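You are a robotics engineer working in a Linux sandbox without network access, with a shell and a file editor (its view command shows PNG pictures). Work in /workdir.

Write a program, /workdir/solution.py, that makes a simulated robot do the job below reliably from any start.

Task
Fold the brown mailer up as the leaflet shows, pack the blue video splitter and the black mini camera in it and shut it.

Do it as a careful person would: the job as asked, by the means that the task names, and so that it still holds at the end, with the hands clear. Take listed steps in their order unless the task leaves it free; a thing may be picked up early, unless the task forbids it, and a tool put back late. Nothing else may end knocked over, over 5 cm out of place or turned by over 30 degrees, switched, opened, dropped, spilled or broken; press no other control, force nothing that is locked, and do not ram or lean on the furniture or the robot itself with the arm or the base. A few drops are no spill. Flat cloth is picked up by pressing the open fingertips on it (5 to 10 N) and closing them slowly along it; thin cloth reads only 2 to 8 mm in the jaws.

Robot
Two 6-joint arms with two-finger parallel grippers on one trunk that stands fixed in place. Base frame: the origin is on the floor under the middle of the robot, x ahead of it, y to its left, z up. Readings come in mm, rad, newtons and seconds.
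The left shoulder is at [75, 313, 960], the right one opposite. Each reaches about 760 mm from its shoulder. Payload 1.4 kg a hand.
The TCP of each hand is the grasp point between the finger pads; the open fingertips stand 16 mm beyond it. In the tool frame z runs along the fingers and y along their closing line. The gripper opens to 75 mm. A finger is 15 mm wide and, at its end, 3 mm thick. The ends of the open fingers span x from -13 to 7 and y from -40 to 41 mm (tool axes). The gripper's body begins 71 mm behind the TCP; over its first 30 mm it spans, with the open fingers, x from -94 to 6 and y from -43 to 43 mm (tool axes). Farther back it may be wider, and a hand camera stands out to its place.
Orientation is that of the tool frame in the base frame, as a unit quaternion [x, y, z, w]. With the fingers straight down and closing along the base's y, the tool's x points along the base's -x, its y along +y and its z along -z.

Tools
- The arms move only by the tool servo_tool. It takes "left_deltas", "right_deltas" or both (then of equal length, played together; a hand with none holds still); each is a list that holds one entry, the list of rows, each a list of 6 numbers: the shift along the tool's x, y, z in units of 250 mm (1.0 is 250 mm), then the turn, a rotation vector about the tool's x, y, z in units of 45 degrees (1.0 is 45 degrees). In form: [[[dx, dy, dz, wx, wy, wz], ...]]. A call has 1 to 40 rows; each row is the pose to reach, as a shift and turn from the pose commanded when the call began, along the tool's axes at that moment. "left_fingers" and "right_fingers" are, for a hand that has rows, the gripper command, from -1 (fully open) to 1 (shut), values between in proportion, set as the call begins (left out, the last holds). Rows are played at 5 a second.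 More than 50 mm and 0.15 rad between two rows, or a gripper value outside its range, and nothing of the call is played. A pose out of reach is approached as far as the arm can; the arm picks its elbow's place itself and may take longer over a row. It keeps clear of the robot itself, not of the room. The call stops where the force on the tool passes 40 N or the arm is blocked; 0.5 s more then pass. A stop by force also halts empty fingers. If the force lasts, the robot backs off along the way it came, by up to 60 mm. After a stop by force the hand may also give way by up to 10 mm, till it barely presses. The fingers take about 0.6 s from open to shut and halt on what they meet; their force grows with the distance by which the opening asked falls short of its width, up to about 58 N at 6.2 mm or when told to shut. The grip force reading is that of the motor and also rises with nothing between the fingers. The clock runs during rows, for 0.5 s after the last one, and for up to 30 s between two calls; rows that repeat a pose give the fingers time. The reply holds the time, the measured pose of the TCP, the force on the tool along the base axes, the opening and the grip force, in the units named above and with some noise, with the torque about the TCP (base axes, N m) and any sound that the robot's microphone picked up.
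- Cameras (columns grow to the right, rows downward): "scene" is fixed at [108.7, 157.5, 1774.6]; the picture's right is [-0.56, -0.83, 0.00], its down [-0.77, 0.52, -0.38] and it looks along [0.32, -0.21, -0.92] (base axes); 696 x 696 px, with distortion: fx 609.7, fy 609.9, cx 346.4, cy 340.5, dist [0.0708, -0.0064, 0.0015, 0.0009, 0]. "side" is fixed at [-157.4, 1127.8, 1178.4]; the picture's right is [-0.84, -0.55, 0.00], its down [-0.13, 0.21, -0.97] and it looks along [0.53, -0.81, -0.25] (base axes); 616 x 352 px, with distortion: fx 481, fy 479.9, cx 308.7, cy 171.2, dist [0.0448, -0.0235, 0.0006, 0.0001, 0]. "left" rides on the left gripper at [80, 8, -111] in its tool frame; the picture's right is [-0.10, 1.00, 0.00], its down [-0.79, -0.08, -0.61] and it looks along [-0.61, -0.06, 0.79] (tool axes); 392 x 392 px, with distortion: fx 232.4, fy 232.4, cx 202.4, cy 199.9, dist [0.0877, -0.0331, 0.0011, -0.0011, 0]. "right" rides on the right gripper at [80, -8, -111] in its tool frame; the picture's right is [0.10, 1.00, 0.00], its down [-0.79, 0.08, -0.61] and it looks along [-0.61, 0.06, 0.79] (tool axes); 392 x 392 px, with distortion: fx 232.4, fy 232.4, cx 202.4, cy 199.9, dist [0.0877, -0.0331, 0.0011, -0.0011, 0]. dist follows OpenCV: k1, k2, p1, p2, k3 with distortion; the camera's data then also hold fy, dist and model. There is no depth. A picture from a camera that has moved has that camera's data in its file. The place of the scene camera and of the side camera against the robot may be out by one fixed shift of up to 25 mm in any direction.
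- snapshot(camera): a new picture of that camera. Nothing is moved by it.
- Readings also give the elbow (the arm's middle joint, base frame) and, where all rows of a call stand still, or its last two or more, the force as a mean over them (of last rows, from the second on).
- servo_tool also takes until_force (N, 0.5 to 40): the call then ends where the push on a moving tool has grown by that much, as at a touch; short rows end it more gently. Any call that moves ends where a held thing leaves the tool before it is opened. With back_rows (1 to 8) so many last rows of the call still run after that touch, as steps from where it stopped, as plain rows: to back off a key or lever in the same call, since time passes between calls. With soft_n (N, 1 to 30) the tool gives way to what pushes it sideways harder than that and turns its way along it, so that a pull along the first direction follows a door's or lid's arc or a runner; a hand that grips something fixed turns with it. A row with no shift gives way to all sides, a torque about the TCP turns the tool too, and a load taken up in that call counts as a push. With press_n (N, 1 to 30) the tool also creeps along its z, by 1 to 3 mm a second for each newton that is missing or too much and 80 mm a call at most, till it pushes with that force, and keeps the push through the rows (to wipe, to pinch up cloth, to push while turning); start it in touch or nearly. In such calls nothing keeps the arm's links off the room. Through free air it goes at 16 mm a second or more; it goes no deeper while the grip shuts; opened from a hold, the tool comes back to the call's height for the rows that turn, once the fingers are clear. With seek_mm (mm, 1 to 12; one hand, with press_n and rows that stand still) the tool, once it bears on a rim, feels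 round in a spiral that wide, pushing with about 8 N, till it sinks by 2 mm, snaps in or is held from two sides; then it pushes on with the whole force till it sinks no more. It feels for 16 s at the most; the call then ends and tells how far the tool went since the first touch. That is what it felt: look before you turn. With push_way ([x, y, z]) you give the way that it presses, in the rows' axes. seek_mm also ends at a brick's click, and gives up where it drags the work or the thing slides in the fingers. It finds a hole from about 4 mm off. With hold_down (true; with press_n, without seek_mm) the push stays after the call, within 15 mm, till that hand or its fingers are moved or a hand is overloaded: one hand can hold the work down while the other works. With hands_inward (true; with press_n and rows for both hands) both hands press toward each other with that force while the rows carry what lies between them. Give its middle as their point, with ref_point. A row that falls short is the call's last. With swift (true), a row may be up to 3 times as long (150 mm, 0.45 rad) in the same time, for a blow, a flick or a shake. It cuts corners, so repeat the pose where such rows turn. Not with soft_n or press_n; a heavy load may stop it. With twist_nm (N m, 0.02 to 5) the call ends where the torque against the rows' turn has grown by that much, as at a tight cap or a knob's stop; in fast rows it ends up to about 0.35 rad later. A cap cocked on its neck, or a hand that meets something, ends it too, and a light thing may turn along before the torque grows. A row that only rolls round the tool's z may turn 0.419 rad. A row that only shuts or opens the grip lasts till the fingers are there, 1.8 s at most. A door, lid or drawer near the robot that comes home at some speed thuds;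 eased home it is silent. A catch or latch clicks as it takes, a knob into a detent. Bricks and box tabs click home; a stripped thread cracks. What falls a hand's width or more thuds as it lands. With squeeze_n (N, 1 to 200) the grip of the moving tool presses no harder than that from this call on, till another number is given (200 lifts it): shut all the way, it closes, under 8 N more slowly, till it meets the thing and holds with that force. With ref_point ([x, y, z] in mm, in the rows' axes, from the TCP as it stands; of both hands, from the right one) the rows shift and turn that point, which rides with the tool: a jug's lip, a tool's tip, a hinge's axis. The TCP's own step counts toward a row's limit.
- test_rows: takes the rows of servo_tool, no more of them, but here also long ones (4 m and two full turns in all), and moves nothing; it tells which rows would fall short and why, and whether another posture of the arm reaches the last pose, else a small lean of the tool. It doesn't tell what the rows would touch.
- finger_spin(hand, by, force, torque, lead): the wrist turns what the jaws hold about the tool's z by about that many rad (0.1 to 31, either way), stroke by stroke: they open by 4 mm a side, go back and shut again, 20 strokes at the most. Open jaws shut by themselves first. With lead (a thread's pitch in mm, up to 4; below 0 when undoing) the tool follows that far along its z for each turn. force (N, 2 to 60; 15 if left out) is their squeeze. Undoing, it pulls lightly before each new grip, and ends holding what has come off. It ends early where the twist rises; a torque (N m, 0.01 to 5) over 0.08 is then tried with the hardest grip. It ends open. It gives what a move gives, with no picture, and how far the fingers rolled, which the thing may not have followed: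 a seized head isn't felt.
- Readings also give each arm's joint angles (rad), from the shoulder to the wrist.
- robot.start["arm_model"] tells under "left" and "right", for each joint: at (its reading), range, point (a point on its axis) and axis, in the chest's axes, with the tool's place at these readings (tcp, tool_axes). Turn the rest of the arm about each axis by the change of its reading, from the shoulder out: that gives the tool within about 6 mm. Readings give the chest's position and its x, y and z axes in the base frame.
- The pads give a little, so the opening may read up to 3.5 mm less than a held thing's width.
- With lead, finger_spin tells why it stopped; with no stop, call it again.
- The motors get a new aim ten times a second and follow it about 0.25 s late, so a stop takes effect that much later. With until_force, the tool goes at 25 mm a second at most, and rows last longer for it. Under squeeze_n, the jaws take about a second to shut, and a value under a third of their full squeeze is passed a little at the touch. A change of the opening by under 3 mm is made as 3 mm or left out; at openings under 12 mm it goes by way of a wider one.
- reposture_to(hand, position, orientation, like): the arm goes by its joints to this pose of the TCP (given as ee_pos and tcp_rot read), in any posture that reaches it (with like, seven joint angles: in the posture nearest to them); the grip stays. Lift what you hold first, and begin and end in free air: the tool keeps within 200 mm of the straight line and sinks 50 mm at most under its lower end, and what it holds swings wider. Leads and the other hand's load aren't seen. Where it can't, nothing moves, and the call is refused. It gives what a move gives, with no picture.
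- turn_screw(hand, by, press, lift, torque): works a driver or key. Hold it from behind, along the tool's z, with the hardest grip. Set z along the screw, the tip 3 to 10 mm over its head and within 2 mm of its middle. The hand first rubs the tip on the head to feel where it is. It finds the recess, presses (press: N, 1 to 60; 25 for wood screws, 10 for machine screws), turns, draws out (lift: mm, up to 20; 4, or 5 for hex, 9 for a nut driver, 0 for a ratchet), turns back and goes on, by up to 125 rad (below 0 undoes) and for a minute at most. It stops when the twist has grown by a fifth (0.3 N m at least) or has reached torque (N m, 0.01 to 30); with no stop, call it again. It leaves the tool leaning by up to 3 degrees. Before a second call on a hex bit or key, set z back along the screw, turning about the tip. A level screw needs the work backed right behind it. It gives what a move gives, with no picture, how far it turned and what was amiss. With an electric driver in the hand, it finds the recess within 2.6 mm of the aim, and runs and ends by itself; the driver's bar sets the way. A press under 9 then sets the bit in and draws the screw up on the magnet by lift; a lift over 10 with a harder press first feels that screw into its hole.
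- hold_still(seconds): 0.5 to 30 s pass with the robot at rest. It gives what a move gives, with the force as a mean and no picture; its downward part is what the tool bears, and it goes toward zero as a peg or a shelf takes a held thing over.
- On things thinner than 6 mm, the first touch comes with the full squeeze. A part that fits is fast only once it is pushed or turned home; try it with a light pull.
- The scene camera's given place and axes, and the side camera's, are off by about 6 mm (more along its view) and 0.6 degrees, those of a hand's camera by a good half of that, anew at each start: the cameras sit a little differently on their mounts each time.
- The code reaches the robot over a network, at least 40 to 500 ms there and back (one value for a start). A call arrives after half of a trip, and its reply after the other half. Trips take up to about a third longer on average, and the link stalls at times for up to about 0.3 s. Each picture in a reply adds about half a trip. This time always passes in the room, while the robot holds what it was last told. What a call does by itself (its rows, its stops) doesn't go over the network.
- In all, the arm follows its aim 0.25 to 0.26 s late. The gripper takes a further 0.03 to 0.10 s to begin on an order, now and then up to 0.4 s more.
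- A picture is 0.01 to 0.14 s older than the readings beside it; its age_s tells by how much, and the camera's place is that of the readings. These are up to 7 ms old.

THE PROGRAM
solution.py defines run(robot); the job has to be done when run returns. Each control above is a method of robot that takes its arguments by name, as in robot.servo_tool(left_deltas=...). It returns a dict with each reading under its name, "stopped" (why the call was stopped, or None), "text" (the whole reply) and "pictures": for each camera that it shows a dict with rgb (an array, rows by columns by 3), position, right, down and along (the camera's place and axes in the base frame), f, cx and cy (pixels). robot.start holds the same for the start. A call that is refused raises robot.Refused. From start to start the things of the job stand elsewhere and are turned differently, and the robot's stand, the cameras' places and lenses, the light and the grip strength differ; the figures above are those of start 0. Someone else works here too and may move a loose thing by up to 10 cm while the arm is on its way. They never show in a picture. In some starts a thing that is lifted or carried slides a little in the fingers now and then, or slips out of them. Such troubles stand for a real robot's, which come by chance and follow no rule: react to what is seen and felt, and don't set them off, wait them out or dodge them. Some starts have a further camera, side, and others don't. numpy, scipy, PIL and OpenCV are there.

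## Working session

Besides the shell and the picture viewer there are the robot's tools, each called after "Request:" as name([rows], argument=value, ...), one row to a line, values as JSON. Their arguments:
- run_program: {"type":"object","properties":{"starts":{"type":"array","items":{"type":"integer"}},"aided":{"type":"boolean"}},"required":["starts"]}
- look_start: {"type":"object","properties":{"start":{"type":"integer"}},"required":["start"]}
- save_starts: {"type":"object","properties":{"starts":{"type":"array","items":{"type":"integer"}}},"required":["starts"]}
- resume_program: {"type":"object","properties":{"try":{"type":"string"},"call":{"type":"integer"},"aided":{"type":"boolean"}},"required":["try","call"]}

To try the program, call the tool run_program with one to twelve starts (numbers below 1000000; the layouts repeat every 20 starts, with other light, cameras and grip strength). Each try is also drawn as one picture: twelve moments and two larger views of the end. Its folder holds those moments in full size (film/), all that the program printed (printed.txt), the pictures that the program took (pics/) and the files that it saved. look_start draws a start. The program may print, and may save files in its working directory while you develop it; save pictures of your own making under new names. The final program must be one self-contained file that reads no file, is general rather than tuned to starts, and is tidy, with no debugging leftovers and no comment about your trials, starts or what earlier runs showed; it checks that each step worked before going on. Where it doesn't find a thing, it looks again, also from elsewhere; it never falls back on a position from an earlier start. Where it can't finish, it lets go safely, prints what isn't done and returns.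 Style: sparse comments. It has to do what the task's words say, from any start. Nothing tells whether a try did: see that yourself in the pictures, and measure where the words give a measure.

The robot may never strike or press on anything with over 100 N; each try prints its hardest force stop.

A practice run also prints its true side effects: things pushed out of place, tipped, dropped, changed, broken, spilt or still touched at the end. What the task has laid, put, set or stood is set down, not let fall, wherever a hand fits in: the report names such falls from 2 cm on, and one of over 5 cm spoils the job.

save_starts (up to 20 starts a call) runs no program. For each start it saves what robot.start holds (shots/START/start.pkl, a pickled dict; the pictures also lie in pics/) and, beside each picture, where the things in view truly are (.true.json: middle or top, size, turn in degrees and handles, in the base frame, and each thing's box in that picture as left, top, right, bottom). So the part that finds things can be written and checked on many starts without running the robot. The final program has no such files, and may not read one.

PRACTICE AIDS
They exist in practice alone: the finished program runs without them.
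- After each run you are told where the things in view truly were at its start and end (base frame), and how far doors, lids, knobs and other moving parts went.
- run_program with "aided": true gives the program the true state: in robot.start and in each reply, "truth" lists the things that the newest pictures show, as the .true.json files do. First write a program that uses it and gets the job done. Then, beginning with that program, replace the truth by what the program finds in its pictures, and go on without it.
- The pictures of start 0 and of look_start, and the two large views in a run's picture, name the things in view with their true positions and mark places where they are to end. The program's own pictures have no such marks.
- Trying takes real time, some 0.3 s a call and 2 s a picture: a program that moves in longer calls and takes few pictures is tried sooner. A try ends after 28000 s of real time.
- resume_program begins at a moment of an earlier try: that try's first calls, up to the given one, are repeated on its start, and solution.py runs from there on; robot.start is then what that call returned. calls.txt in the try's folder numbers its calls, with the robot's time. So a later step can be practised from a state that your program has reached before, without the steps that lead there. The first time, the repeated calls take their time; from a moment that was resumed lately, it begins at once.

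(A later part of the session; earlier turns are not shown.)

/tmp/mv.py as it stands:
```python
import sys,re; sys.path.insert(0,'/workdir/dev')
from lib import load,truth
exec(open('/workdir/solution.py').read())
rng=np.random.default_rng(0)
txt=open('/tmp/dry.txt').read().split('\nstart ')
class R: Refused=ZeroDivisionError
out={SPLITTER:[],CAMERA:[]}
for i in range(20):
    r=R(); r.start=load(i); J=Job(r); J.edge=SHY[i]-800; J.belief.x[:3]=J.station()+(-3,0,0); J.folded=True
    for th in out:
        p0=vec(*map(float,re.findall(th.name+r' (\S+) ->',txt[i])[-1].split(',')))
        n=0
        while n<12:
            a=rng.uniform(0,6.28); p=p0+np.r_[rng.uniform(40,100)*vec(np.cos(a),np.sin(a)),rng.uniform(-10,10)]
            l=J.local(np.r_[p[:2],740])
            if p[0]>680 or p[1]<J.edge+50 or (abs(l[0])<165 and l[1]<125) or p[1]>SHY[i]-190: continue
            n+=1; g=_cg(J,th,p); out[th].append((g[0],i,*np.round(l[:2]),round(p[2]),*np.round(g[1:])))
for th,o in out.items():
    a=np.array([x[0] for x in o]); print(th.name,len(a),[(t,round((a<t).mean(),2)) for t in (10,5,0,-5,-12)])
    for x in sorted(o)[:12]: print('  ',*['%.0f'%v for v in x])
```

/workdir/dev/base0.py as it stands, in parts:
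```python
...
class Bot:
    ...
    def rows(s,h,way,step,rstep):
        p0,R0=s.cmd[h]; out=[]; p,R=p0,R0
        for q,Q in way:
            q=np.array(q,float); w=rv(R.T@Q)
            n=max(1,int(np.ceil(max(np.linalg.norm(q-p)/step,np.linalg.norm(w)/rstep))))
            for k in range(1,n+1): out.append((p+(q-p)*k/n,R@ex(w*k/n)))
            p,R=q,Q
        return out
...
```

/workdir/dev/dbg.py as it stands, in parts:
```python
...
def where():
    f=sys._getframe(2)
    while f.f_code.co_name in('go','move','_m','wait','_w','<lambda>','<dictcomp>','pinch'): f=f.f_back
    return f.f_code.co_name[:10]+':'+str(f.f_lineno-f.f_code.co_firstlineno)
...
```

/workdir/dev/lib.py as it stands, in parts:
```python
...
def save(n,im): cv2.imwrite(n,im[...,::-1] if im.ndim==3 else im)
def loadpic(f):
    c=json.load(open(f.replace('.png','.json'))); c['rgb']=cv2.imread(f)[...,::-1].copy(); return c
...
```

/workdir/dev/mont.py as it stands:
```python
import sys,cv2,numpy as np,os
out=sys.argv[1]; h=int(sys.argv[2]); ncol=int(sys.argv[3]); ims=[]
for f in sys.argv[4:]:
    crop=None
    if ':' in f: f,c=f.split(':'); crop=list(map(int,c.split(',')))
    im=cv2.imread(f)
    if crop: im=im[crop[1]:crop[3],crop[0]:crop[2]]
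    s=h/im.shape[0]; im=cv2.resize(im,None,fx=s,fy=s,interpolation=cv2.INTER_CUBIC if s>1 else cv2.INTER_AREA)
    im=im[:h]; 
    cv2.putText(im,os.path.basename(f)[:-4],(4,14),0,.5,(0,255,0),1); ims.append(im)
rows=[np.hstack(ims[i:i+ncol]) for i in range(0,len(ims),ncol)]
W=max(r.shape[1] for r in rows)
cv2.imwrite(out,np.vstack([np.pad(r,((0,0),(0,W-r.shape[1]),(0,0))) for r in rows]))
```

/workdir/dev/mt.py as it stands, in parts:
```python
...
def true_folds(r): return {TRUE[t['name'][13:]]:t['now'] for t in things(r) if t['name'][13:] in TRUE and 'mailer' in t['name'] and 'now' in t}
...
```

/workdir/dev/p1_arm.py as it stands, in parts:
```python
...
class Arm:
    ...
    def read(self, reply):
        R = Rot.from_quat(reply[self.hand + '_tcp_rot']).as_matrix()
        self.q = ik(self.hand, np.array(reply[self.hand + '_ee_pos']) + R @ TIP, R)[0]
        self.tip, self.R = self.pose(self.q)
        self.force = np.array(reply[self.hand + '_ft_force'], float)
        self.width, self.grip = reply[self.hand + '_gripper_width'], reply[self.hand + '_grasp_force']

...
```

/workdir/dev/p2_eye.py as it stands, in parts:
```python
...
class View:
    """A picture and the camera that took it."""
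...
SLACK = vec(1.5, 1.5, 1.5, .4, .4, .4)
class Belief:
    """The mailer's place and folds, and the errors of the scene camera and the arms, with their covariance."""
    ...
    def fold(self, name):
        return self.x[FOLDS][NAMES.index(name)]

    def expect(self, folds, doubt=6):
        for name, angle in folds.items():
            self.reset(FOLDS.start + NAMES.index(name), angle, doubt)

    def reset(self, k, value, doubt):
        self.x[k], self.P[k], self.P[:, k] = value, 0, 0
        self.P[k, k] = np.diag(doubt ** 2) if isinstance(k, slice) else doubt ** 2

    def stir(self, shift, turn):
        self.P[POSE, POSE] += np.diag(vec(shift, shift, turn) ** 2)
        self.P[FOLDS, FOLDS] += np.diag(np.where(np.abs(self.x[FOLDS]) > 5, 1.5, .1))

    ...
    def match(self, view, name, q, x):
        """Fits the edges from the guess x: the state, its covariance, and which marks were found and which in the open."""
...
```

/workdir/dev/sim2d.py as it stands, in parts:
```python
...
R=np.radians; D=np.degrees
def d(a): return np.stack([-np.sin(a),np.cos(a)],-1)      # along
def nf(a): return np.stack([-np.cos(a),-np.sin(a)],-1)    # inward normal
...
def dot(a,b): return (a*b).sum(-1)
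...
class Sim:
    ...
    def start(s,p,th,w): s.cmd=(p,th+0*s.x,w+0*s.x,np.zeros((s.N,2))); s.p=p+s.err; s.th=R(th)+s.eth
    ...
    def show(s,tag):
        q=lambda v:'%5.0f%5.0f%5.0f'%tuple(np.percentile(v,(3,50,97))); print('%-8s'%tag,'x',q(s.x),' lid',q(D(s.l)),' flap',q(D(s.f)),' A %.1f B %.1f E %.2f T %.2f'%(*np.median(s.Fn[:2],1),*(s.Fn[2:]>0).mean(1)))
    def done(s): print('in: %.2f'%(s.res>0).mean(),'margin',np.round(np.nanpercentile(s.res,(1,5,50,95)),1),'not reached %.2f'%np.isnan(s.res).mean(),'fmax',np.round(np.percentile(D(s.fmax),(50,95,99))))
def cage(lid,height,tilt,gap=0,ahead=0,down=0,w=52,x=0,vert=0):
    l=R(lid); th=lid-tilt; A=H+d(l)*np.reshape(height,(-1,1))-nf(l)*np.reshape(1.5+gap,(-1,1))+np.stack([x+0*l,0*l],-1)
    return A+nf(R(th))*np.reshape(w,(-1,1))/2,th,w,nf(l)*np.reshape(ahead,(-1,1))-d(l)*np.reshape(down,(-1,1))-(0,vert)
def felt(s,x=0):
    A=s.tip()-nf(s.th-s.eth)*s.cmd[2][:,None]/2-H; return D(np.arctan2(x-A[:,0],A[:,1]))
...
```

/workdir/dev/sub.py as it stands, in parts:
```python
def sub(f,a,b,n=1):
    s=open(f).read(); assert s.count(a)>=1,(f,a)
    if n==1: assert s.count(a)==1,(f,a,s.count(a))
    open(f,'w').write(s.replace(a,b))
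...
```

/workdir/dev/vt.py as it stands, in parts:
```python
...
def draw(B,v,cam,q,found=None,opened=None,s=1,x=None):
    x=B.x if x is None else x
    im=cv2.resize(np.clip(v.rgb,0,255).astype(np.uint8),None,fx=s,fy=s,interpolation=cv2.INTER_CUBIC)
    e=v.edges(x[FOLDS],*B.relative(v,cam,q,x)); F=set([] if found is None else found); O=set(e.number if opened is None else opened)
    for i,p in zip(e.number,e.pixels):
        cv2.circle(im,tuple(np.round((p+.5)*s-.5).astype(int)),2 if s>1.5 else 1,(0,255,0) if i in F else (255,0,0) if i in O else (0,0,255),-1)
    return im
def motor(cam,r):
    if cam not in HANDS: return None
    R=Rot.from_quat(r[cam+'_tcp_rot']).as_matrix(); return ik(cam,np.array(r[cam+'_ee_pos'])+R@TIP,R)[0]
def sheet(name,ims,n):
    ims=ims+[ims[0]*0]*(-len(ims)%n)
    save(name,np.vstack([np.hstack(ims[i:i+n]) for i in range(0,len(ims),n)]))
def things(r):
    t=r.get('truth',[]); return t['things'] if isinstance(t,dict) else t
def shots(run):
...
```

```bash
cd /workdir/dev && cat sim2d.py opt2d.py; cat sm.sh lg.sh; ls
```

```text
import numpy as np
R=np.radians; D=np.degrees
def d(a): return np.stack([-np.sin(a),np.cos(a)],-1)      # along
def nf(a): return np.stack([-np.cos(a),-np.sin(a)],-1)    # inward normal
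def cr(a,b): return a[...,0]*b[...,1]-a[...,1]*b[...,0]
def dot(a,b): return (a*b).sum(-1)
H=np.array([59,69.5]); L=114.3; FL=61.7
class Sim:
    def __init__(s,N=200,seed=0,lid=(34,46),mu=(.5,.8),mt=(.25,.38),pin=0,noise=1):
        g=s.g=np.random.default_rng(seed); s.N=N; u=lambda a:g.uniform(*a,N)
        s.x=np.zeros(N); s.l=R(u(lid)); s.f=R(u((47,55))); s.f0=s.f.copy(); s.fr=u((80,130)); s.l0=s.l-R(s.fr/7*.75)
        s.kf=u((2.8,4.2)); s.mu=u(mu); s.mt=u(mt); s.W=u((1.6,2.4))+pin; s.err=g.normal(0,2.2,(N,2))*noise; s.fb=g.normal(0,1,(N,2))*(.35,.8)*noise
        s.eth=R(g.normal(0,2,N))*noise; s.stick=np.zeros((4,N)); s.res=np.full(N,np.nan); s.p=None; s.fmax=s.f.copy(); s.Fn=np.zeros((4,N))
    def start(s,p,th,w): s.cmd=(p,th+0*s.x,w+0*s.x,np.zeros((s.N,2))); s.p=p+s.err; s.th=R(th)+s.eth
    def tip(s): return s.p-s.err
    def go(s,p,th,w,F,n=250,rest=250):
        c0=s.cmd; c1=(p,th+0*s.x,w+0*s.x,F+np.zeros((s.N,2))); s.cmd=c1; dt=.06; K=4.
        for i in range(n+rest):
            k=min((i+1)/n,1); P,TH,W,FF=(a+(b-a)*k for a,b in zip(c0,c1)); W=c0[2]+(c1[2]-c0[2])*min((i+1)/60,1)
            h=H+np.stack([s.x,0*s.x],-1); E=h+L*d(s.l); a=s.l+s.f; T=E+FL*d(a); ax=nf(s.th); up=d(s.th)
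            A=s.p-ax*W[:,None]/2; B=s.p+ax*W[:,None]/2
            # point, normal of the force on the box, depth, valid, on flap
            tA=dot(A-h,d(s.l)); rB=dot(B-E,d(a)); pA=dot(A-h,nf(s.l))+1.5; pB=dot(B-E,nf(a))+1.5; pE=1.5-dot(E-A,ax); pT=dot(T-B,ax)+1
            cs=[(A,nf(s.l),pA,(tA<L+1)&(pA<6),0),(B,nf(a),pB,(rB>-1)&(rB<FL)&(pB<6),1),(E,ax,pE,(dot(E-A,up)>0)&(pE<6),0),(T,-ax,pT,(dot(T-B,up)>0)&(pT<5),1)]
            Fb=np.zeros((s.N,2)); tl=np.zeros(s.N); tf=np.zeros(s.N); mh=np.zeros(s.N); keep=[]
            for j,(c,nn,pen,ok,fl) in enumerate(cs):
                Nn=K*np.maximum(pen,0)*ok; tt=np.stack([-nn[:,1],nn[:,0]],-1); s.stick[j]=np.clip(s.stick[j],-s.mu*Nn,s.mu*Nn); s.Fn[j]=Nn
                f=nn*Nn[:,None]+tt*s.stick[j][:,None]; Fb+=f; tl+=cr(c-h,f); tf+=fl*cr(c-E,f); mh-=cr(c-s.p,f); keep.append((c,tt,fl,j))
            s.fmax=np.maximum(s.fmax,s.f)
            Tf=tf-np.clip(s.kf*D(s.f-s.f0),-220,220+.8*np.maximum(D(s.f)-113,0))
            Tl=tl-np.clip(7*D(s.l-s.l0),-230,230)-np.interp(D(s.l),(18,24,34),(130,130,0))
            dead=lambda v,m:np.sign(v)*np.maximum(np.abs(v)-m,0)
            dl=dead(Tl,s.fr+np.interp(D(s.l),(24,34),(120,0)))/110**2*dt; df=Tf/55**2*dt*.7
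            dx=dead(Fb[:,0],s.mt*np.maximum(s.W-Fb[:,1],0))*dt*.7
            f=FF+ax*s.fb[:,:1]+up*s.fb[:,1:]-Fb; lat=dot(f,ax)-mh*.0036/7*0+0; axi=dot(f,up)
            want=P+s.err+ax*(7*lat-.026*mh)[:,None]+up*(2.6*axi)[:,None]; wth=R(TH)+s.eth-.026*lat+.00012*mh
            e=want-s.p; dp=(ax*(dot(e,ax)/7)[:,None]+up*(dot(e,up)/2.6)[:,None])*dt; dth=(wth-s.th)*.006
            dw=(c1[2]-c0[2])/60*(i<60)
            perp=lambda v:np.stack([-v[:,1],v[:,0]],-1)
            for c,tt,fl,j in keep:
                vh=dp+perp(c-s.p)*dth[:,None]+ax*(dw/2*(1 if j%2 else -1))[:,None]; vb=perp(c-h)*dl[:,None]+fl*perp(c-E)*df[:,None]; vb[:,0]+=dx
                s.stick[j]+=K*.7*dot(vh-vb,tt)
            s.p=s.p+dp; s.th=s.th+dth; s.l=s.l+dl; s.f=s.f+df; s.x=s.x+dx
            new=np.isnan(s.res)&(T[:,1]<71); s.res[new]=(T[:,0]-s.x+56)[new]
    def show(s,tag):
        q=lambda v:'%5.0f%5.0f%5.0f'%tuple(np.percentile(v,(3,50,97))); print('%-8s'%tag,'x',q(s.x),' lid',q(D(s.l)),' flap',q(D(s.f)),' A %.1f B %.1f E %.2f T %.2f'%(*np.median(s.Fn[:2],1),*(s.Fn[2:]>0).mean(1)))
    def done(s): print('in: %.2f'%(s.res>0).mean(),'margin',np.round(np.nanpercentile(s.res,(1,5,50,95)),1),'not reached %.2f'%np.isnan(s.res).mean(),'fmax',np.round(np.percentile(D(s.fmax),(50,95,99))))
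def cage(lid,height,tilt,gap=0,ahead=0,down=0,w=52,x=0,vert=0):
    l=R(lid); th=lid-tilt; A=H+d(l)*np.reshape(height,(-1,1))-nf(l)*np.reshape(1.5+gap,(-1,1))+np.stack([x+0*l,0*l],-1)
    return A+nf(R(th))*np.reshape(w,(-1,1))/2,th,w,nf(l)*np.reshape(ahead,(-1,1))-d(l)*np.reshape(down,(-1,1))-(0,vert)
def felt(s,x=0):
    A=s.tip()-nf(s.th-s.eth)*s.cmd[2][:,None]/2-H; return D(np.arctan2(x-A[:,0],A[:,1]))
def old(s):
    lid=D(s.l)+s.g.normal(0,1.5,s.N); s.start(*cage(lid,150,17,8)[:3])
    for row in ((lid,135,20,8),(lid,112,22,7,0,2.5),(lid,90,26,2,0,3.5),(lid+2,68,32,0,1,4.5)): s.go(*cage(*row)); s.show(str(row[1]))
    close(s)
def close(s,w=52,a=68,tilt=33,x=0,down=3.5,push=2.5):
    push=push+0*s.x
    for _ in range(5):
        goal=np.minimum(felt(s,x)+9,69); s.go(*cage(goal,a,tilt,0,push,down,w,x)); push=np.clip(push+(goal-felt(s,x)-2)/6,1,7)
    s.show('closed'); s.done()
if __name__=='__main__':
    old(Sim()); old(Sim(pin=10)); old(Sim(lid=(19,20)))
import sys,numpy as np
from sim2d import *
np.set_printoptions(precision=1,suppress=True,linewidth=200)
# rows: dlid,height,tilt,gap,ahead,down,w
M=np.array([[0,90,46,13,0,0,75],[0,64,46,2,1.8,5,75],[2,62,45,0,1,4,64],[6,64,42,0,1,3.5,54],[12,70,35,0,2.5,3.8,45],[0,70,31,0,5,2,45]],float)
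S=np.array([[0,0,0,3,0,0,0],[0,4,0,2,.8,1,0],[3,3,3,0,.8,.8,0],[3,3,3,0,.8,.8,0],[3,3,3,0,.8,.8,2],[0,3,3,0,1,1,0]],float)
def play(P,n,seed,show=False,**k):
    m=len(P); s=Sim(n,seed,**k)
    for a,v in list(s.__dict__.items()):
        if isinstance(v,np.ndarray): s.__dict__[a]=np.tile(v,(m,1)) if v.shape==(n,2) else np.tile(v,(1,m)) if v.ndim==2 else np.tile(v,m)
    lid=D(s.l)+np.tile(s.g.normal(0,1.5,n),m); s.N=n*m; Q=np.repeat(P,n,0)
    def row(i):
        dl,h,t,g,a,dn,w=Q[:,i].T; return lid+dl,h,np.minimum(t,lid+dl+8),g,a,dn,np.clip(w,30,75)
    r=row(0); s.start(*cage(r[0],r[1]+22,r[2],r[3],0,0,r[6])[:3])
    for i in range(5):
        s.go(*cage(*row(i)),n=180,rest=120)
        if show: s.show(str(i))
    _,a,t,_,push,dn,_=Q[:,5].T; w=row(4)[6]
    for _ in range(3):
        goal=np.minimum(felt(s)+9,66); s.go(*cage(goal,a,t,0,push,dn,w),n=180,rest=120); push=np.clip(push+(goal-felt(s)-2)/6,0,7)
    if show: s.show('closed'); s.done()
    res=np.where(np.isnan(s.res),-6,s.res)
    c=np.log1p(np.exp((5-res)/2))*2+np.maximum(D(s.fmax)-124,0)*.7+np.maximum(np.abs(s.x)-5,0)*.2+4*(s.Fn[3]>0)+np.maximum(np.abs(D(s.l)-67)-3,0)*.2
    return np.minimum(c,25).reshape(m,n).mean(1)
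if __name__=='__main__':
    k=eval(sys.argv[1]); g=np.random.default_rng(1)
    for it in range(int(sys.argv[2])):
        P=M+S*g.normal(size=(60,)+M.shape); P[0]=M; c=play(P,30,it,**k); e=P[np.argsort(c)[:12]]
        S=.85*S+.15*np.sqrt(((e-M)**2).mean(0)); M=e.mean(0)
        if it%8==0: print(it,'%.2f %.2f'%(c[0],c.min()),flush=True)
    print(M); print(S); play(M[None],400,999,True,**k); np.save(sys.argv[3],M)
#!/bin/sh
# sm.sh run : short summary of each start
for d in /workdir/runs/$1*; do echo "--- $(basename $d)"; grep -E "^==|FAILED|UPSET|AGAIN|MEASURE|TEXT|BAD|SPOT" $d/log.txt | awk '
/^==/{printf "[%s %s] ",$2,$4; next}
/MEASURE/{n=NF; if (($(n-4)-$(n-2))^2>49) printf "M(%s %s %s %s/%s) ",$2,$3,$4,$(n-4),$(n-2); next}
/TEXT/{ if ($0~/limit/) printf "FORCE "; else if ($0~/blocked/) printf "BLOCK "; else if ($0~/left the tool/) printf "left "; else if ($0~/reach/) printf "reach "; else if ($0~/click/) printf "click "; else if ($0~/thud/) printf "THUD "; else printf "text "; next}
/BAD/{printf "BAD(%s) ",$2; next}
/SPOT/{ if ($0~/ None [0t ]/) printf "none(%s) ",$2; next}
{printf "%s ",$1}'; echo; done
#!/bin/sh
# lg.sh run [from-regex]
cd /workdir/runs/$1*; sed -n "/${2:-.}/,\$p" log.txt | sed -E 's/ (lbe|lfe|liw|low|lwt|rbe|rfe|riw|row|rwt|bw|fw|lo|lt|li|ro|rt|ri|b)=(8[789]|9[0123])//g; s/; the commanded pose is now the measured one//' | cut -c1-190
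a.py
base0.py
build.sh
cam.py
dbg.py
dry.py
e1.py
e2.py
e3.py
e4.py
e5.py
e6.py
e7.py
ears.py
fo.py
ft.py
fw.py
kin.py
lay.py
lg.sh
lib.py
m1.py
m2.py
m3.py
m4.py
m5.py
m6.py
m7.py
m8.py
mk.sh
mont.py
mt.py
mv.py
old
opt2d.py
p0_head.py
p1_arm.py
p2_eye.py
p3_base.py
p3_job.py
p3_old.py
p4_fold.py
p5_pack.py
p6_lid.py
p7_job.py
sim2d.py
sm.sh
sub.py
sw.sh
t1.py
t10.py
t11.py
t12.py
t2.py
t3.py
t4.py
t5.py
t6.py
t7.py
t8.py
t9.py
tweak.py
vt.py
x0.py
```

```bash
cd /workdir/dev && cat mv.py; cat sub.py; ls ../runs/039_start219/pics | tail -30 | tr '\n' ' '; ls ../runs/039_start219
```

```text
import sys
src=open('/workdir/dev/mt.py').read().split("if __name__")[0]; exec(src)
ims=[]
for spec in sys.argv[1:]:
    run,n=spec.split(':'); run='/workdir/runs/'+run
    for (f,cam,e,prev),panel,t in cases(run):
        if e['n']!=int(n): continue
        B=Belief(); B.x,B.P,B.mount=e['belief'][0].copy(),e['belief'][1].copy(),e['belief'][2]
        v=View(loadpic(f)); q=motor(cam,prev['r'])
        B.stir(5,2); fit=B.match(v,cam,q,B.x); B.x=fit[0]
        a,lead=B.scan(v,cam,q,B.x,panel,np.arange(0,121,3.))
        for ang in (t,a):
            x=B.x.copy(); x[FOLDS.start+NAMES.index(panel)]=ang
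            ed=v.edges(x[FOLDS],*B.relative(v,cam,q,x)); _,val,cl,br=v.response(ed,2)
            im=draw(B,v,cam,q,ed.number[val.max(1)>.4],ed.number[cl.any(1)],s=1.2,x=x); cv2.putText(im,'%s %.0f'%(panel,ang),(5,20),0,.6,(255,255,0),2); ims.append(cv2.resize(im,(470,470)))
sheet('/tmp/a.png',ims,4)
def sub(f,a,b,n=1):
    s=open(f).read(); assert s.count(a)>=1,(f,a)
    if n==1: assert s.count(a)==1,(f,a,s.count(a))
    open(f,'w').write(s.replace(a,b))
def cut(f,a,b,new):
    s=open(f).read(); i=s.index(a); j=s.index(b,i) if b else len(s); open(f,'w').write(s[:i]+new+s[j:])
290_right.json 290_right.png 302_scene.json 302_scene.png 303_left.json 303_left.png 304_right.json 304_right.png 307_left.json 307_left.png 309_left.json 309_left.png 312_left.json 312_left.png 315_left.json 315_left.png 319_left.json 319_left.png 325_left.json 325_left.png 330_scene.json 330_scene.png calls.txt
film
film.png
fit259_scene.png
fit260_left.png
fit261_right.png
fit264_left.png
fit281_left.png
fit286_scene.png
log.pkl
log.txt
pics
printed.txt
solution.py
state_end.pkl
state_shut.pkl
state_tuckw.pkl
```

```bash
cd /workdir/dev && cat mt.py | head -50; python3 mont.py /tmp/a.png 392 4 ../runs/039_start219/pics/{307,309,312,315}_left.png
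```

```text
# offline test of measure()
import sys,re
exec(open('/workdir/dev/vt.py').read())
TRUE={'front wall':'front','back wall':'back','tuck flap':'flap','lid':'lid'}
for _h in HANDS: TRUE.update({_h+' front ear':_h+' front ear',_h+' back ear':_h+' back ear',_h+' lid wing':_h+' wing',_h+' outer wall':_h+' outer',_h+' wall top':_h+' top',_h+' inner wall':_h+' inner'})
def true_folds(r): return {TRUE[t['name'][13:]]:t['now'] for t in things(r) if t['name'][13:] in TRUE and 'mailer' in t['name'] and 'now' in t}
def cases(run):
    L=open(run+'/log.txt').read().split('\n'); S=shots(run); out=[]
    for i,l in enumerate(L):
        m=re.match(r'\s+MEASURE (\w+) (.*?) (-?\d+) true (\S+)',l)
        if not m: continue
        nxt=next((re.search(r'#(\d+)|call (\d+)',x) for x in L[i:] if re.search(r'#(\d+)|call (\d+)',x)),None)
        n=int(nxt[1])-1 if nxt[1] else int(nxt[2])
        c=[s for s in S if s[2]['n']<=n and s[1]==m[1]]
        if c and m[4]!='nan': out.append((c[-1],m[2],float(m[4])))
    return out
if __name__=='__main__':
  for run in sys.argv[1:]:
    for run in sorted(glob.glob('/workdir/runs/'+run+'*')):
      for (f,cam,e,prev),panel,t in cases(run):
        B=Belief()
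        if len(e['belief'][0])!=len(B.x): continue
        B.x,B.P,B.mount=e['belief'][0].copy(),e['belief'][1].copy(),e['belief'][2]
        v=View(loadpic(f)); q=motor(cam,prev['r'])
        B.stir(5,2); fit=B.match(v,cam,q,B.x); B.x=fit[0]
        a,lead=B.scan(v,cam,q,B.x,panel,np.arange(0,121,3.))
        print(os.path.basename(run),e['n'],cam,panel,'true %.0f got %.0f lead %.1f'%(t,a,lead),'WRONG' if abs(a-t)>8 else '')
```

View /tmp/a.png

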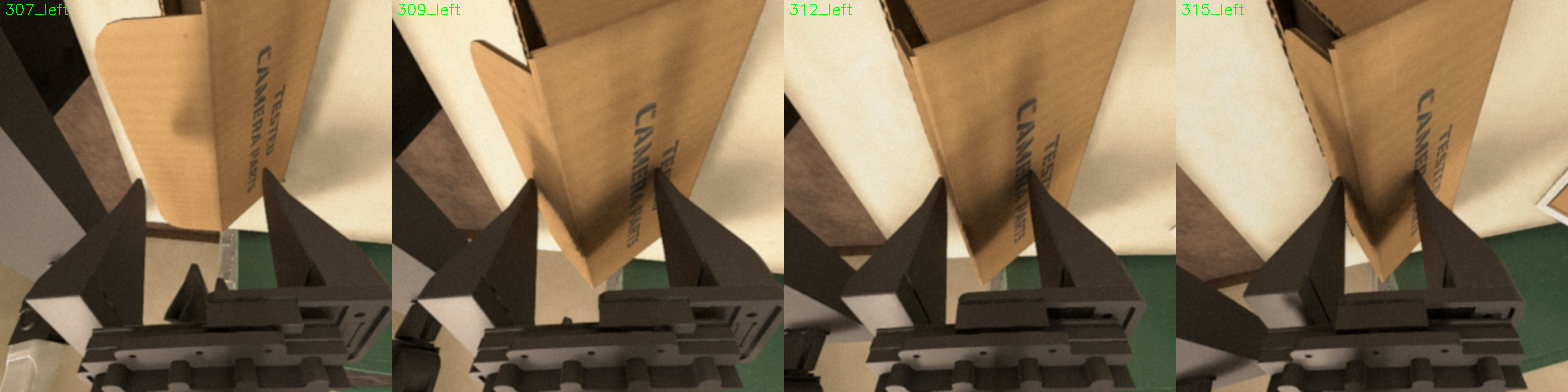

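```bash
cd /workdir/dev && cat vt.py | head -40; cat > cg.py <<'E'
import sys
exec(open('/workdir/dev/mt.py').read().split("if __name__")[0])
run='/workdir/runs/'+sys.argv[1]; S=shots(run); ims=[]
class W(Worker):
    def __init__(s): pass
for f,cam,e,prev in S:
    if str(e['n']) not in sys.argv[2].split(','): continue
    t=true_folds(prev['r']); c=[x for x in things(prev['r']) if x['name']=='brown mailer'][0]['centre']
    v=View(loadpic(f)); q=motor(cam,prev['r']); print(e['n'],'true lid %.0f flap %.0f x %.1f'%(t['lid'],t['flap'],c[0]))
    for dl,df,dx in ((0,0,8),(-5,-10,0),(5,10,16),(-5,10,16),(5,-10,0)):
        B=Belief(); B.x,B.P,B.mount=e['belief'][0].copy(),e['belief'][1].copy(),e['belief'][2]
        B.x[0]+=dx; B.expect({'lid':t['lid']+dl},5); B.expect({'flap':t['flap']+df},10); B.reset(slice(15,21),0,SLACK); B.stir(6.5,2.3)
        fit=B.match(v,cam,q,B.x); B.x=fit[0]
        print('   ',len(fit[2]),len(fit[3]),'x %.1f lid %.1f flap %.1f'%(B.x[0],B.fold('lid'),B.fold('flap')),'sd',np.round(np.sqrt(np.diag(fit[1]))[[0,33+3,33+4]],1))
    ims.append(draw(B,v,cam,q,fit[2],fit[3],s=1.2))
sheet('/tmp/a.png',ims,4)
E
python3 cg.py 039_start219 266,269,272,276
```

```text
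import sys,glob,pickle,os,json,time
sys.path.insert(0,'/workdir/dev')
exec(''.join(open('/workdir/dev/'+f).read() for f in('p0_head.py','p1_arm.py','p2_eye.py')))
from lib import loadpic,save
np.set_printoptions(precision=1,suppress=True,linewidth=200)
def draw(B,v,cam,q,found=None,opened=None,s=1,x=None):
    x=B.x if x is None else x
    im=cv2.resize(np.clip(v.rgb,0,255).astype(np.uint8),None,fx=s,fy=s,interpolation=cv2.INTER_CUBIC)
    e=v.edges(x[FOLDS],*B.relative(v,cam,q,x)); F=set([] if found is None else found); O=set(e.number if opened is None else opened)
    for i,p in zip(e.number,e.pixels):
        cv2.circle(im,tuple(np.round((p+.5)*s-.5).astype(int)),2 if s>1.5 else 1,(0,255,0) if i in F else (255,0,0) if i in O else (0,0,255),-1)
    return im
def motor(cam,r):
    if cam not in HANDS: return None
    R=Rot.from_quat(r[cam+'_tcp_rot']).as_matrix(); return ik(cam,np.array(r[cam+'_ee_pos'])+R@TIP,R)[0]
def sheet(name,ims,n):
    ims=ims+[ims[0]*0]*(-len(ims)%n)
    save(name,np.vstack([np.hstack(ims[i:i+n]) for i in range(0,len(ims),n)]))
def things(r):
    t=r.get('truth',[]); return t['things'] if isinstance(t,dict) else t
def shots(run):
    REC=pickle.load(open(run+'/log.pkl','rb')); out=[]
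    files=sorted(f for f in glob.glob(run+'/pics/*.png') if not os.path.basename(f).startswith('000'))
    snaps=[i for i,e in enumerate(REC) if e['call']=='snapshot']
    for f,i in zip(files,snaps):
        cam=REC[i]['args']['camera']; assert cam in f
        out.append((f,cam,REC[i],[e for e in REC[:i] if e['call']!='snapshot'][-1]))
    return outTraceback (most recent call last):
  File "/workdir/dev/cg.py", line 3, in <module>
    run='/workdir/runs/'+sys.argv[1]; S=shots(run); ims=[]
                                        ~~~~~^^^^^
  File "<string>", line 26, in shots
AssertionError
```

```bash
cd /workdir/dev && python3 - <<'E'
from sub import *
sub('vt.py',"for f,i in zip(files,snaps):","for f,i in zip(files[len(files)-len(snaps):],snaps):")
sub('cg.py',"class W(Worker):\n    def __init__(s): pass\n","")
E
python3 cg.py 039_start219 266,269,272,276
```

```text
266 true lid 47 flap 86 x 391.0
    119 166 x 392.5 lid 46.2 flap 87.1 sd [2.9 1.8 1. ]
    56 178 x 390.9 lid 47.2 flap 76.2 sd [ 2.8  1.8 10.1]
    58 91 x 391.7 lid 47.7 flap 96.2 sd [ 2.8  1.8 10.1]
    117 165 x 393.8 lid 45.2 flap 87.3 sd [2.9 1.8 1. ]
    58 176 x 390.1 lid 48.5 flap 76.2 sd [ 2.8  1.8 10.1]
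269 true lid 51 flap 107 x 394.0
    77 85 x 393.7 lid 51.4 flap 106.9 sd [ 2.8  1.7 10.1]
    78 101 x 393.7 lid 51.0 flap 96.9 sd [ 2.8  1.7 10.1]
    78 86 x 394.0 lid 51.9 flap 116.9 sd [ 2.8  1.7 10.1]
    76 84 x 394.8 lid 50.6 flap 116.9 sd [ 2.8  1.7 10.1]
    78 103 x 392.8 lid 52.3 flap 96.9 sd [ 2.8  1.7 10.1]
272 true lid 56 flap 105 x 396.0
    63 93 x 395.8 lid 63.4 flap 104.6 sd [ 2.5  2.5 10.1]
    68 149 x 393.3 lid 56.4 flap 95.6 sd [ 2.3  1.5 10. ]
    74 103 x 397.8 lid 67.5 flap 112.9 sd [2.8 2.6 2.3]
    111 142 x 398.0 lid 54.1 flap 104.4 sd [2.9 1.8 0.9]
    70 151 x 393.0 lid 60.1 flap 96.0 sd [2.4 1.8 9.4]
276 true lid 68 flap 104 x 396.0
    95 137 x 395.1 lid 73.2 flap 99.2 sd [2.1 1.8 3. ]
    93 157 x 389.9 lid 73.6 flap 100.1 sd [2.2 1.7 3.1]
    130 166 x 395.5 lid 66.2 flap 97.2 sd [2.1 1.3 1. ]
    128 161 x 395.6 lid 65.1 flap 98.0 sd [2.1 1.2 1. ]
    94 159 x 392.2 lid 75.2 flap 101.3 sd [2.1 1.8 1.6]
```

View /tmp/a.png

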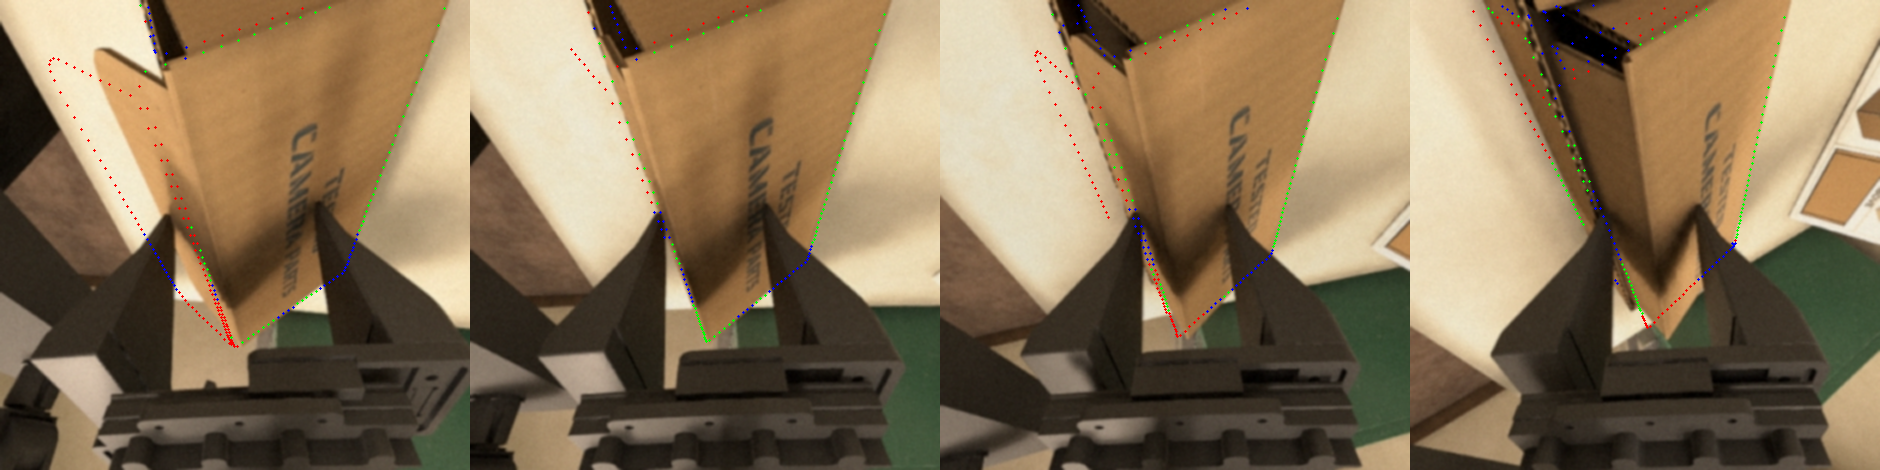

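```bash
cd /workdir/dev && nproc && cat > try2d.py <<'E'
from sim2d import *
import sys
np.set_printoptions(precision=1,suppress=True,linewidth=200)
def depth(s):
    h=H+np.stack([s.x,0*s.x],-1); E=h+L*d(s.l); ax=nf(s.th); W=s.cmd[2]
    A=s.p-ax*W[:,None]/2; B=s.p+ax*W[:,None]/2
    q=lambda v:'%4.0f%4.0f%4.0f'%tuple(np.percentile(v,(3,50,97))); print('         a',q(np.linalg.norm(A-E,axis=1)),' b',q(np.linalg.norm(B-E,axis=1)),' lean',q(D(s.th)))
def go(rows,fin,**k):
    s=Sim(400,5,mu=(.42,.7),**k); lid=D(s.l)+s.g.normal(0,1.5,s.N)
    def row(r):
        dl,h,t,g,a,dn,w=r; return lid+dl,h+0*lid,np.minimum(t,lid+dl+8),g,a,dn,w+0*lid
    r=row(rows[0]); s.start(*cage(r[0],r[1]+22,r[2],r[3],0,0,r[6])[:3])
    for i,r in enumerate(rows):
        s.go(*cage(*row(r)),n=180,rest=150); s.show(str(i)); depth(s)
    a,t,push,dn=fin; w=rows[-1][6]+0*lid; push=push+0*lid
    for i in range(3):
        goal=np.minimum(felt(s)+9,66); s.go(*cage(goal,a+0*lid,t,0,push,dn,w),n=180,rest=120); push=np.clip(push+(goal-felt(s)-2)/6,0,7); s.show('r%d'%i); depth(s)
    s.done()
if __name__=='__main__':
    go([[0,90,46,13,0,0,75],[2,62,46,1,1,7,75],[4,62,40,0,1,5.5,64],[6,64,34,0,1.5,4.5,52]],(65,31,3.5,3.5),pin=10)
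E
python3 try2d.py
```

```text
2
0        x     0    0    0  lid    34   40   46  flap    48   53   59  A 0.0 B 0.2 E 0.00 T 0.09
         a   16  24  32  b   44  52  63  lean  -11  -6   2
1        x     0    0    0  lid    38   44   51  flap    79   87   94  A 1.9 B 4.3 E 0.00 T 0.03
         a   47  54  58  b   41  49  55  lean  -10  -5   4
2        x     0    0    1  lid    39   46   52  flap    92  103  110  A 0.2 B 4.2 E 0.00 T 0.00
         a   49  54  61  b   40  46  54  lean   -5   2  11
3        x     0    0    1  lid    40   47   53  flap   102  117  123  A 1.9 B 4.6 E 0.00 T 0.00
         a   45  52  60  b   39  45  54  lean    2  10  19
r0       x     0    0    1  lid    47   57   65  flap    99  116  123  A 3.5 B 4.6 E 0.00 T 0.00
         a   44  51  59  b   40  45  55  lean   11  19  27
r1       x     0    0    1  lid    52   65   71  flap    98  116  124  A 3.0 B 4.5 E 0.00 T 0.00
         a   43  50  59  b   40  46  55  lean   19  29  35
r2       x     0    0    1  lid    57   68   72  flap    94  115  124  A 3.0 B 4.5 E 0.00 T 0.00
         a   41  49  59  b   40  46  55  lean   25  33  37
in: 0.95 margin [-0.3  3.5 12.  18.2] not reached 0.03 fmax [118. 124. 127.]
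```

```bash
cd /workdir/dev && cat > opt2.py <<'E'
import sys,numpy as np
from sim2d import *
from try2d import depth
np.set_printoptions(precision=1,suppress=True,linewidth=200)
# rows: lid goal,height,tilt,gap,ahead,down,w ; lid goals are absolute from row 2 on
M=np.array([[0,90,46,13,0,0,75],[2,62,46,1,1,7,75],[4,62,40,0,1,6,64],[6,64,34,0,1.5,5,52],[0,65,31,0,3.5,4,52]],float)
S=np.array([[0,0,0,3,0,0,0],[2,4,2,0,.8,1,0],[3,3,3,0,.8,.8,0],[3,3,3,0,.8,.8,2],[0,3,3,0,1,1,0]],float)
def play(P,n,seed,show=False,**k):
    m=len(P); s=Sim(n,seed,mu=(.42,.7),**k)
    for a,v in list(s.__dict__.items()):
        if isinstance(v,np.ndarray): s.__dict__[a]=np.tile(v,(m,1)) if v.shape==(n,2) else np.tile(v,(1,m)) if v.ndim==2 else np.tile(v,m)
    lid=D(s.l)+np.tile(s.g.normal(0,1.5,n),m); s.N=n*m; Q=np.repeat(P,n,0)
    def row(i):
        dl,h,t,g,a,dn,w=Q[:,i].T; return lid+dl,h,np.minimum(t,lid+dl+8),g,a,dn,np.clip(w,30,75)
    r=row(0); s.start(*cage(r[0],r[1]+22,r[2],r[3],0,0,r[6])[:3])
    for i in range(4):
        s.go(*cage(*row(i)),n=180,rest=120)
        if show: s.show(str(i)); depth(s)
    f=D(s.f).copy(); _,a,t,_,push,dn,_=Q[:,4].T; w=row(3)[6]
    for _ in range(4):
        goal=np.minimum(felt(s)+8,66); s.go(*cage(goal,a,t,0,push,dn,w),n=180,rest=120); push=np.clip(push+(goal-felt(s)-2)/6,0,7)
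        if show: s.show('r'); depth(s)
    if show: s.done()
    res=np.where(np.isnan(s.res),-6,s.res)
    c=np.log1p(np.exp((7-res)/2))*2+np.maximum(D(s.fmax)-124,0)*.7+np.maximum(np.abs(s.x)-5,0)*.2+4*(s.Fn[3]>0)+np.maximum(np.abs(D(s.l)-67)-3,0)*.2
    return np.minimum(c,25).reshape(m,n).mean(1)
if __name__=='__main__':
    k=eval(sys.argv[1]); g=np.random.default_rng(1)
    for it in range(int(sys.argv[2])):
        P=M+S*g.normal(size=(60,)+M.shape); P[0]=M; c=play(P,30,it,**k); e=P[np.argsort(c)[:12]]
        S=.85*S+.15*np.sqrt(((e-M)**2).mean(0)); M=e.mean(0)
    print('%.2f'%c[0]); print(M); play(M[None],400,999,True,**k); np.save(sys.argv[3],M)
E
(OMP_NUM_THREADS=1 python3 opt2.py "dict(pin=10)" 45 /tmp/p10.npy > /tmp/o10.txt &  OMP_NUM_THREADS=1 python3 opt2.py "dict(pin=0)" 45 /tmp/p0.npy > /tmp/o0.txt; wait); cat /tmp/o10.txt; head -6 /tmp/o0.txt; tail -1 /tmp/o0.txt
```

```text
0.23
[[ 0.  90.  46.  15.6  0.   0.  75. ]
 [-1.7 68.3 43.7  1.   1.5  5.7 75. ]
 [ 8.1 60.8 44.7  0.   0.2  6.8 64. ]
 [10.3 55.8 30.5  0.   5.6  5.8 50.9]
 [ 0.  59.7 39.7  0.   4.   4.6 52. ]]
0        x     0    0    0  lid    34   39   45  flap    49   53   57  A 0.0 B 0.2 E 0.00 T 0.02
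         a   19  26  34  b   41  49  57  lean  -11  -6   1
1        x     0    0    0  lid    38   43   49  flap    72   78   85  A 0.7 B 3.5 E 0.00 T 0.01
         a   42  47  51  b   40  48  53  lean  -12  -6   1
2        x     0    0    1  lid    41   48   54  flap    94  103  111  A 0.0 B 5.4 E 0.00 T 0.00
         a   51  56  61  b   39  43  48  lean   -6   1   9
3        x     0    0    1  lid    49   56   63  flap   113  120  125  A 6.4 B 5.0 E 0.00 T 0.00
         a   51  56  60  b   39  43  49  lean    6  13  21
r        x     0    0    1  lid    54   63   68  flap   113  120  125  A 4.9 B 5.0 E 0.00 T 0.00
         a   50  55  60  b   39  43  49  lean   13  21  27
r        x     0    0    1  lid    59   66   70  flap   113  119  125  A 4.7 B 5.0 E 0.00 T 0.00
         a   50  55  60  b   39  43  49  lean   18  25  29
r        x     0    0    1  lid    63   67   70  flap   113  119  125  A 4.6 B 5.1 E 0.00 T 0.00
         a   50  55  60  b   39  43  49  lean   21  26  29
r        x     0    0    1  lid    64   67   70  flap   113  120  125  A 4.3 B 5.1 E 0.00 T 0.00
         a   50  55  60  b   39  43  49  lean   22  26  29
in: 0.99 margin [ 6.7  9.6 15.6 21.3] not reached 0.01 fmax [120. 125. 127.]
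1.33
[[ 0.  90.  46.  14.3  0.   0.  75. ]
 [ 4.3 55.8 51.7  1.   1.4 10.  75. ]
 [ 5.8 54.1 49.9  0.   1.9  6.5 64. ]
 [12.1 51.5 34.9  0.   6.3  7.1 50.9]
 [ 0.  64.  42.1  0.   8.9  1.1 52. ]]
in: 0.98 margin [ 2.   6.8 15.4 22. ] not reached 0.01 fmax [121. 127. 129.]
```

```bash
cat /tmp/o0.txt | tail -18
```

```text
 [ 0.  64.  42.1  0.   8.9  1.1 52. ]]
0        x     0    0    0  lid    34   39   45  flap    49   53   58  A 0.0 B 0.2 E 0.00 T 0.03
         a   18  25  32  b   43  51  59  lean  -11  -6   1
1        x     6   13   19  lid    40   47   53  flap    80   89   98  A 3.9 B 4.9 E 0.00 T 0.01
         a   51  58  63  b   41  47  53  lean  -10  -5   3
2        x     7   16   24  lid    40   47   54  flap    93  102  112  A 4.9 B 4.3 E 0.00 T 0.00
         a   52  57  65  b   37  42  50  lean   -9  -2   7
3        x     6   16   24  lid    49   57   65  flap   109  120  128  A 8.6 B 5.0 E 0.00 T 0.00
         a   51  57  64  b   36  43  50  lean    5  12  21
r        x    -6    2   12  lid    51   60   69  flap    91  116  125  A 10.4 B 5.1 E 0.00 T 0.00
         a   42  54  62  b   32  40  47  lean    5  13  21
r        x    -9   -1   11  lid    58   66   74  flap    79  117  126  A 8.7 B 5.1 E 0.00 T 0.00
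         a   37  54  62  b   30  41  48  lean   13  20  24
r        x    -9   -1   11  lid    63   68   76  flap    70  116  125  A 8.1 B 5.1 E 0.00 T 0.00
         a   33  54  62  b   30  41  48  lean   19  23  26
r        x    -9   -1   11  lid    64   68   77  flap    66  115  125  A 7.5 B 5.1 E 0.00 T 0.00
         a   31  53  61  b   30  41  48  lean   19  23  27
in: 0.98 margin [ 2.   6.8 15.4 22. ] not reached 0.01 fmax [121. 127. 129.]
```

```bash
cd /workdir/dev && python3 - <<'E'
from sub import *
sub('sim2d.py',"s.fmax=s.f.copy();","s.fmax=s.f.copy(); s.band=u((2,6)); s.drag=np.ones(N)*-1;")
sub('sim2d.py',"dt=.06; K=4.","dt=.06; K=4.; s.drag=np.clip(s.drag+dot(c1[0]-c0[0],d(R(c1[1])))/1.,-1,1)")
sub('sim2d.py',"up*(dot(e,up)/2.6)[:,None])*dt","up*(dead(dot(e,up)+4*s.drag,s.band)/2.6)[:,None])*dt")
E
cat > opt3.py <<'E'
import sys,numpy as np
from sim2d import *
from try2d import depth
np.set_printoptions(precision=1,suppress=True,linewidth=200)
# rows: lid goal,height,tilt,gap,ahead,down,w to close to afterwards
M=np.array([[40,90,46,14,0,0,75],[43,57,50,1,1.4,8,75],[45,56,48,0,2,6.5,64],[48,54,40,0,4,6,52],[57,56,35,0,6,4,52],[66,60,37,0,7,3,52]],float)
S=np.array([[0,0,0,3,0,0,0],[2,4,2,0,.8,1,0],[3,3,3,0,.8,.8,2],[3,3,3,0,.8,.8,2],[3,3,3,0,1,1,0],[3,3,3,0,1,1,0]],float)
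def play(P,n,seed,show=False,**k):
    m=len(P); s=Sim(n,seed,mu=(.42,.7),**k)
    for a,v in list(s.__dict__.items()):
        if isinstance(v,np.ndarray): s.__dict__[a]=np.tile(v,(m,1)) if v.shape==(n,2) else np.tile(v,(1,m)) if v.ndim==2 else np.tile(v,m)
    lid=D(s.l)+np.tile(s.g.normal(0,1.5,n),m); s.N=n*m; Q=np.repeat(P,n,0); w=75+0*lid
    def row(i):
        g0,h,t,g,a,dn,_=Q[:,i].T; g0=g0+(lid-40)*(1,1,.7,.5,0,0)[i]; return g0,h,np.minimum(t,g0+8),g,a,dn,w
    r=row(0); s.start(*cage(r[0],r[1]+22,r[2],r[3],0,0,r[6])[:3]); bad=0
    for i in range(6):
        c=cage(*row(i)); s.go(*c,n=150,rest=120)
        if i in (2,3):
            w=np.clip(Q[:,i,6],30,75); s.go(c[0],c[1],w,c[3],n=60,rest=150)
        if show: s.show(str(i)); depth(s)
        if i==3: bad=np.maximum(110-D(s.f),0)*.15+np.maximum(D(s.l)-55,0)*.3
    if show: s.done()
    res=np.where(np.isnan(s.res),-6,s.res)
    c=bad+np.log1p(np.exp((7-res)/2))*2+np.maximum(D(s.fmax)-124,0)*.7+np.maximum(np.abs(s.x)-15,0)*.1+4*(s.Fn[3]>0)+np.maximum(np.abs(D(s.l)-67)-3,0)*.2
    return np.minimum(c,25).reshape(m,n).mean(1)
if __name__=='__main__':
    k=eval(sys.argv[1]); g=np.random.default_rng(1)
    for it in range(int(sys.argv[2])):
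        P=M+S*g.normal(size=(60,)+M.shape); P[0]=M; c=play(P,36,it,**k); e=P[np.argsort(c)[:12]]
        S=.85*S+.15*np.sqrt(((e-M)**2).mean(0)); M=e.mean(0)
    print('%.2f'%c[0]); print(M); play(M[None],400,999,True,**k); np.save(sys.argv[3],M)
E
(OMP_NUM_THREADS=1 python3 opt3.py "dict(pin=10)" 55 /tmp/p10.npy > /tmp/o10.txt &  OMP_NUM_THREADS=1 python3 opt3.py "dict(pin=0)" 55 /tmp/p0.npy > /tmp/o0.txt; wait); cat /tmp/o0.txt; head -7 /tmp/o10.txt; tail -1 /tmp/o10.txt
```

```text
1.02
[[40.  90.  46.  19.1  0.   0.  75. ]
 [33.  61.4 51.5  1.   1.9  1.3 75. ]
 [46.4 53.2 53.1  0.   0.3  9.  62.1]
 [47.4 50.7 52.9  0.   1.8  6.7 53. ]
 [59.5 47.3 41.7  0.   6.7  5.  52. ]
 [65.  64.8 41.1  0.   9.5  1.  52. ]]
0        x     0    0    0  lid    34   39   45  flap    48   52   56  A 0.0 B 0.0 E 0.00 T 0.00
         a   21  29  36  b   39  47  56  lean  -11  -6   1
1        x     0    0    1  lid    39   43   48  flap    61   68   74  A 0.0 B 2.2 E 0.00 T 0.00
         a   38  42  47  b   37  45  51  lean  -14 -10  -6
2        x    10   20   28  lid    42   47   53  flap    98  109  118  A 4.1 B 4.9 E 0.00 T 0.00
         a   54  61  67  b   36  42  49  lean   -7  -2   4
3        x    11   20   30  lid    41   47   54  flap   110  121  129  A 7.7 B 5.4 E 0.00 T 0.00
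         a   54  61  68  b   35  41  48  lean   -7  -1   4
4        x    11   20   30  lid    55   61   66  flap   109  120  129  A 9.1 B 5.1 E 0.00 T 0.00
         a   53  60  67  b   35  42  51  lean    9  13  17
5        x    -4    6   20  lid    62   67   73  flap    92  114  125  A 9.8 B 4.8 E 0.00 T 0.00
         a   40  55  63  b   33  41  50  lean   17  21  25
in: 1.00 margin [ 2.   7.1 16.3 23.5] not reached 0.00 fmax [121. 128. 130.]
0.23
[[40.  90.  46.  17.   0.   0.  75. ]
 [36.2 64.6 52.   1.   2.6  6.4 75. ]
 [47.6 61.3 49.5  0.   0.5  7.5 65.4]
 [43.9 49.8 42.9  0.   3.4  5.5 55.3]
 [53.6 52.3 35.2  0.   6.9  5.6 52. ]
 [65.3 54.  41.8  0.   8.8  4.9 52. ]]
in: 1.00 margin [ 5.9  9.5 15.6 20.6] not reached 0.00 fmax [120. 125. 126.]
```

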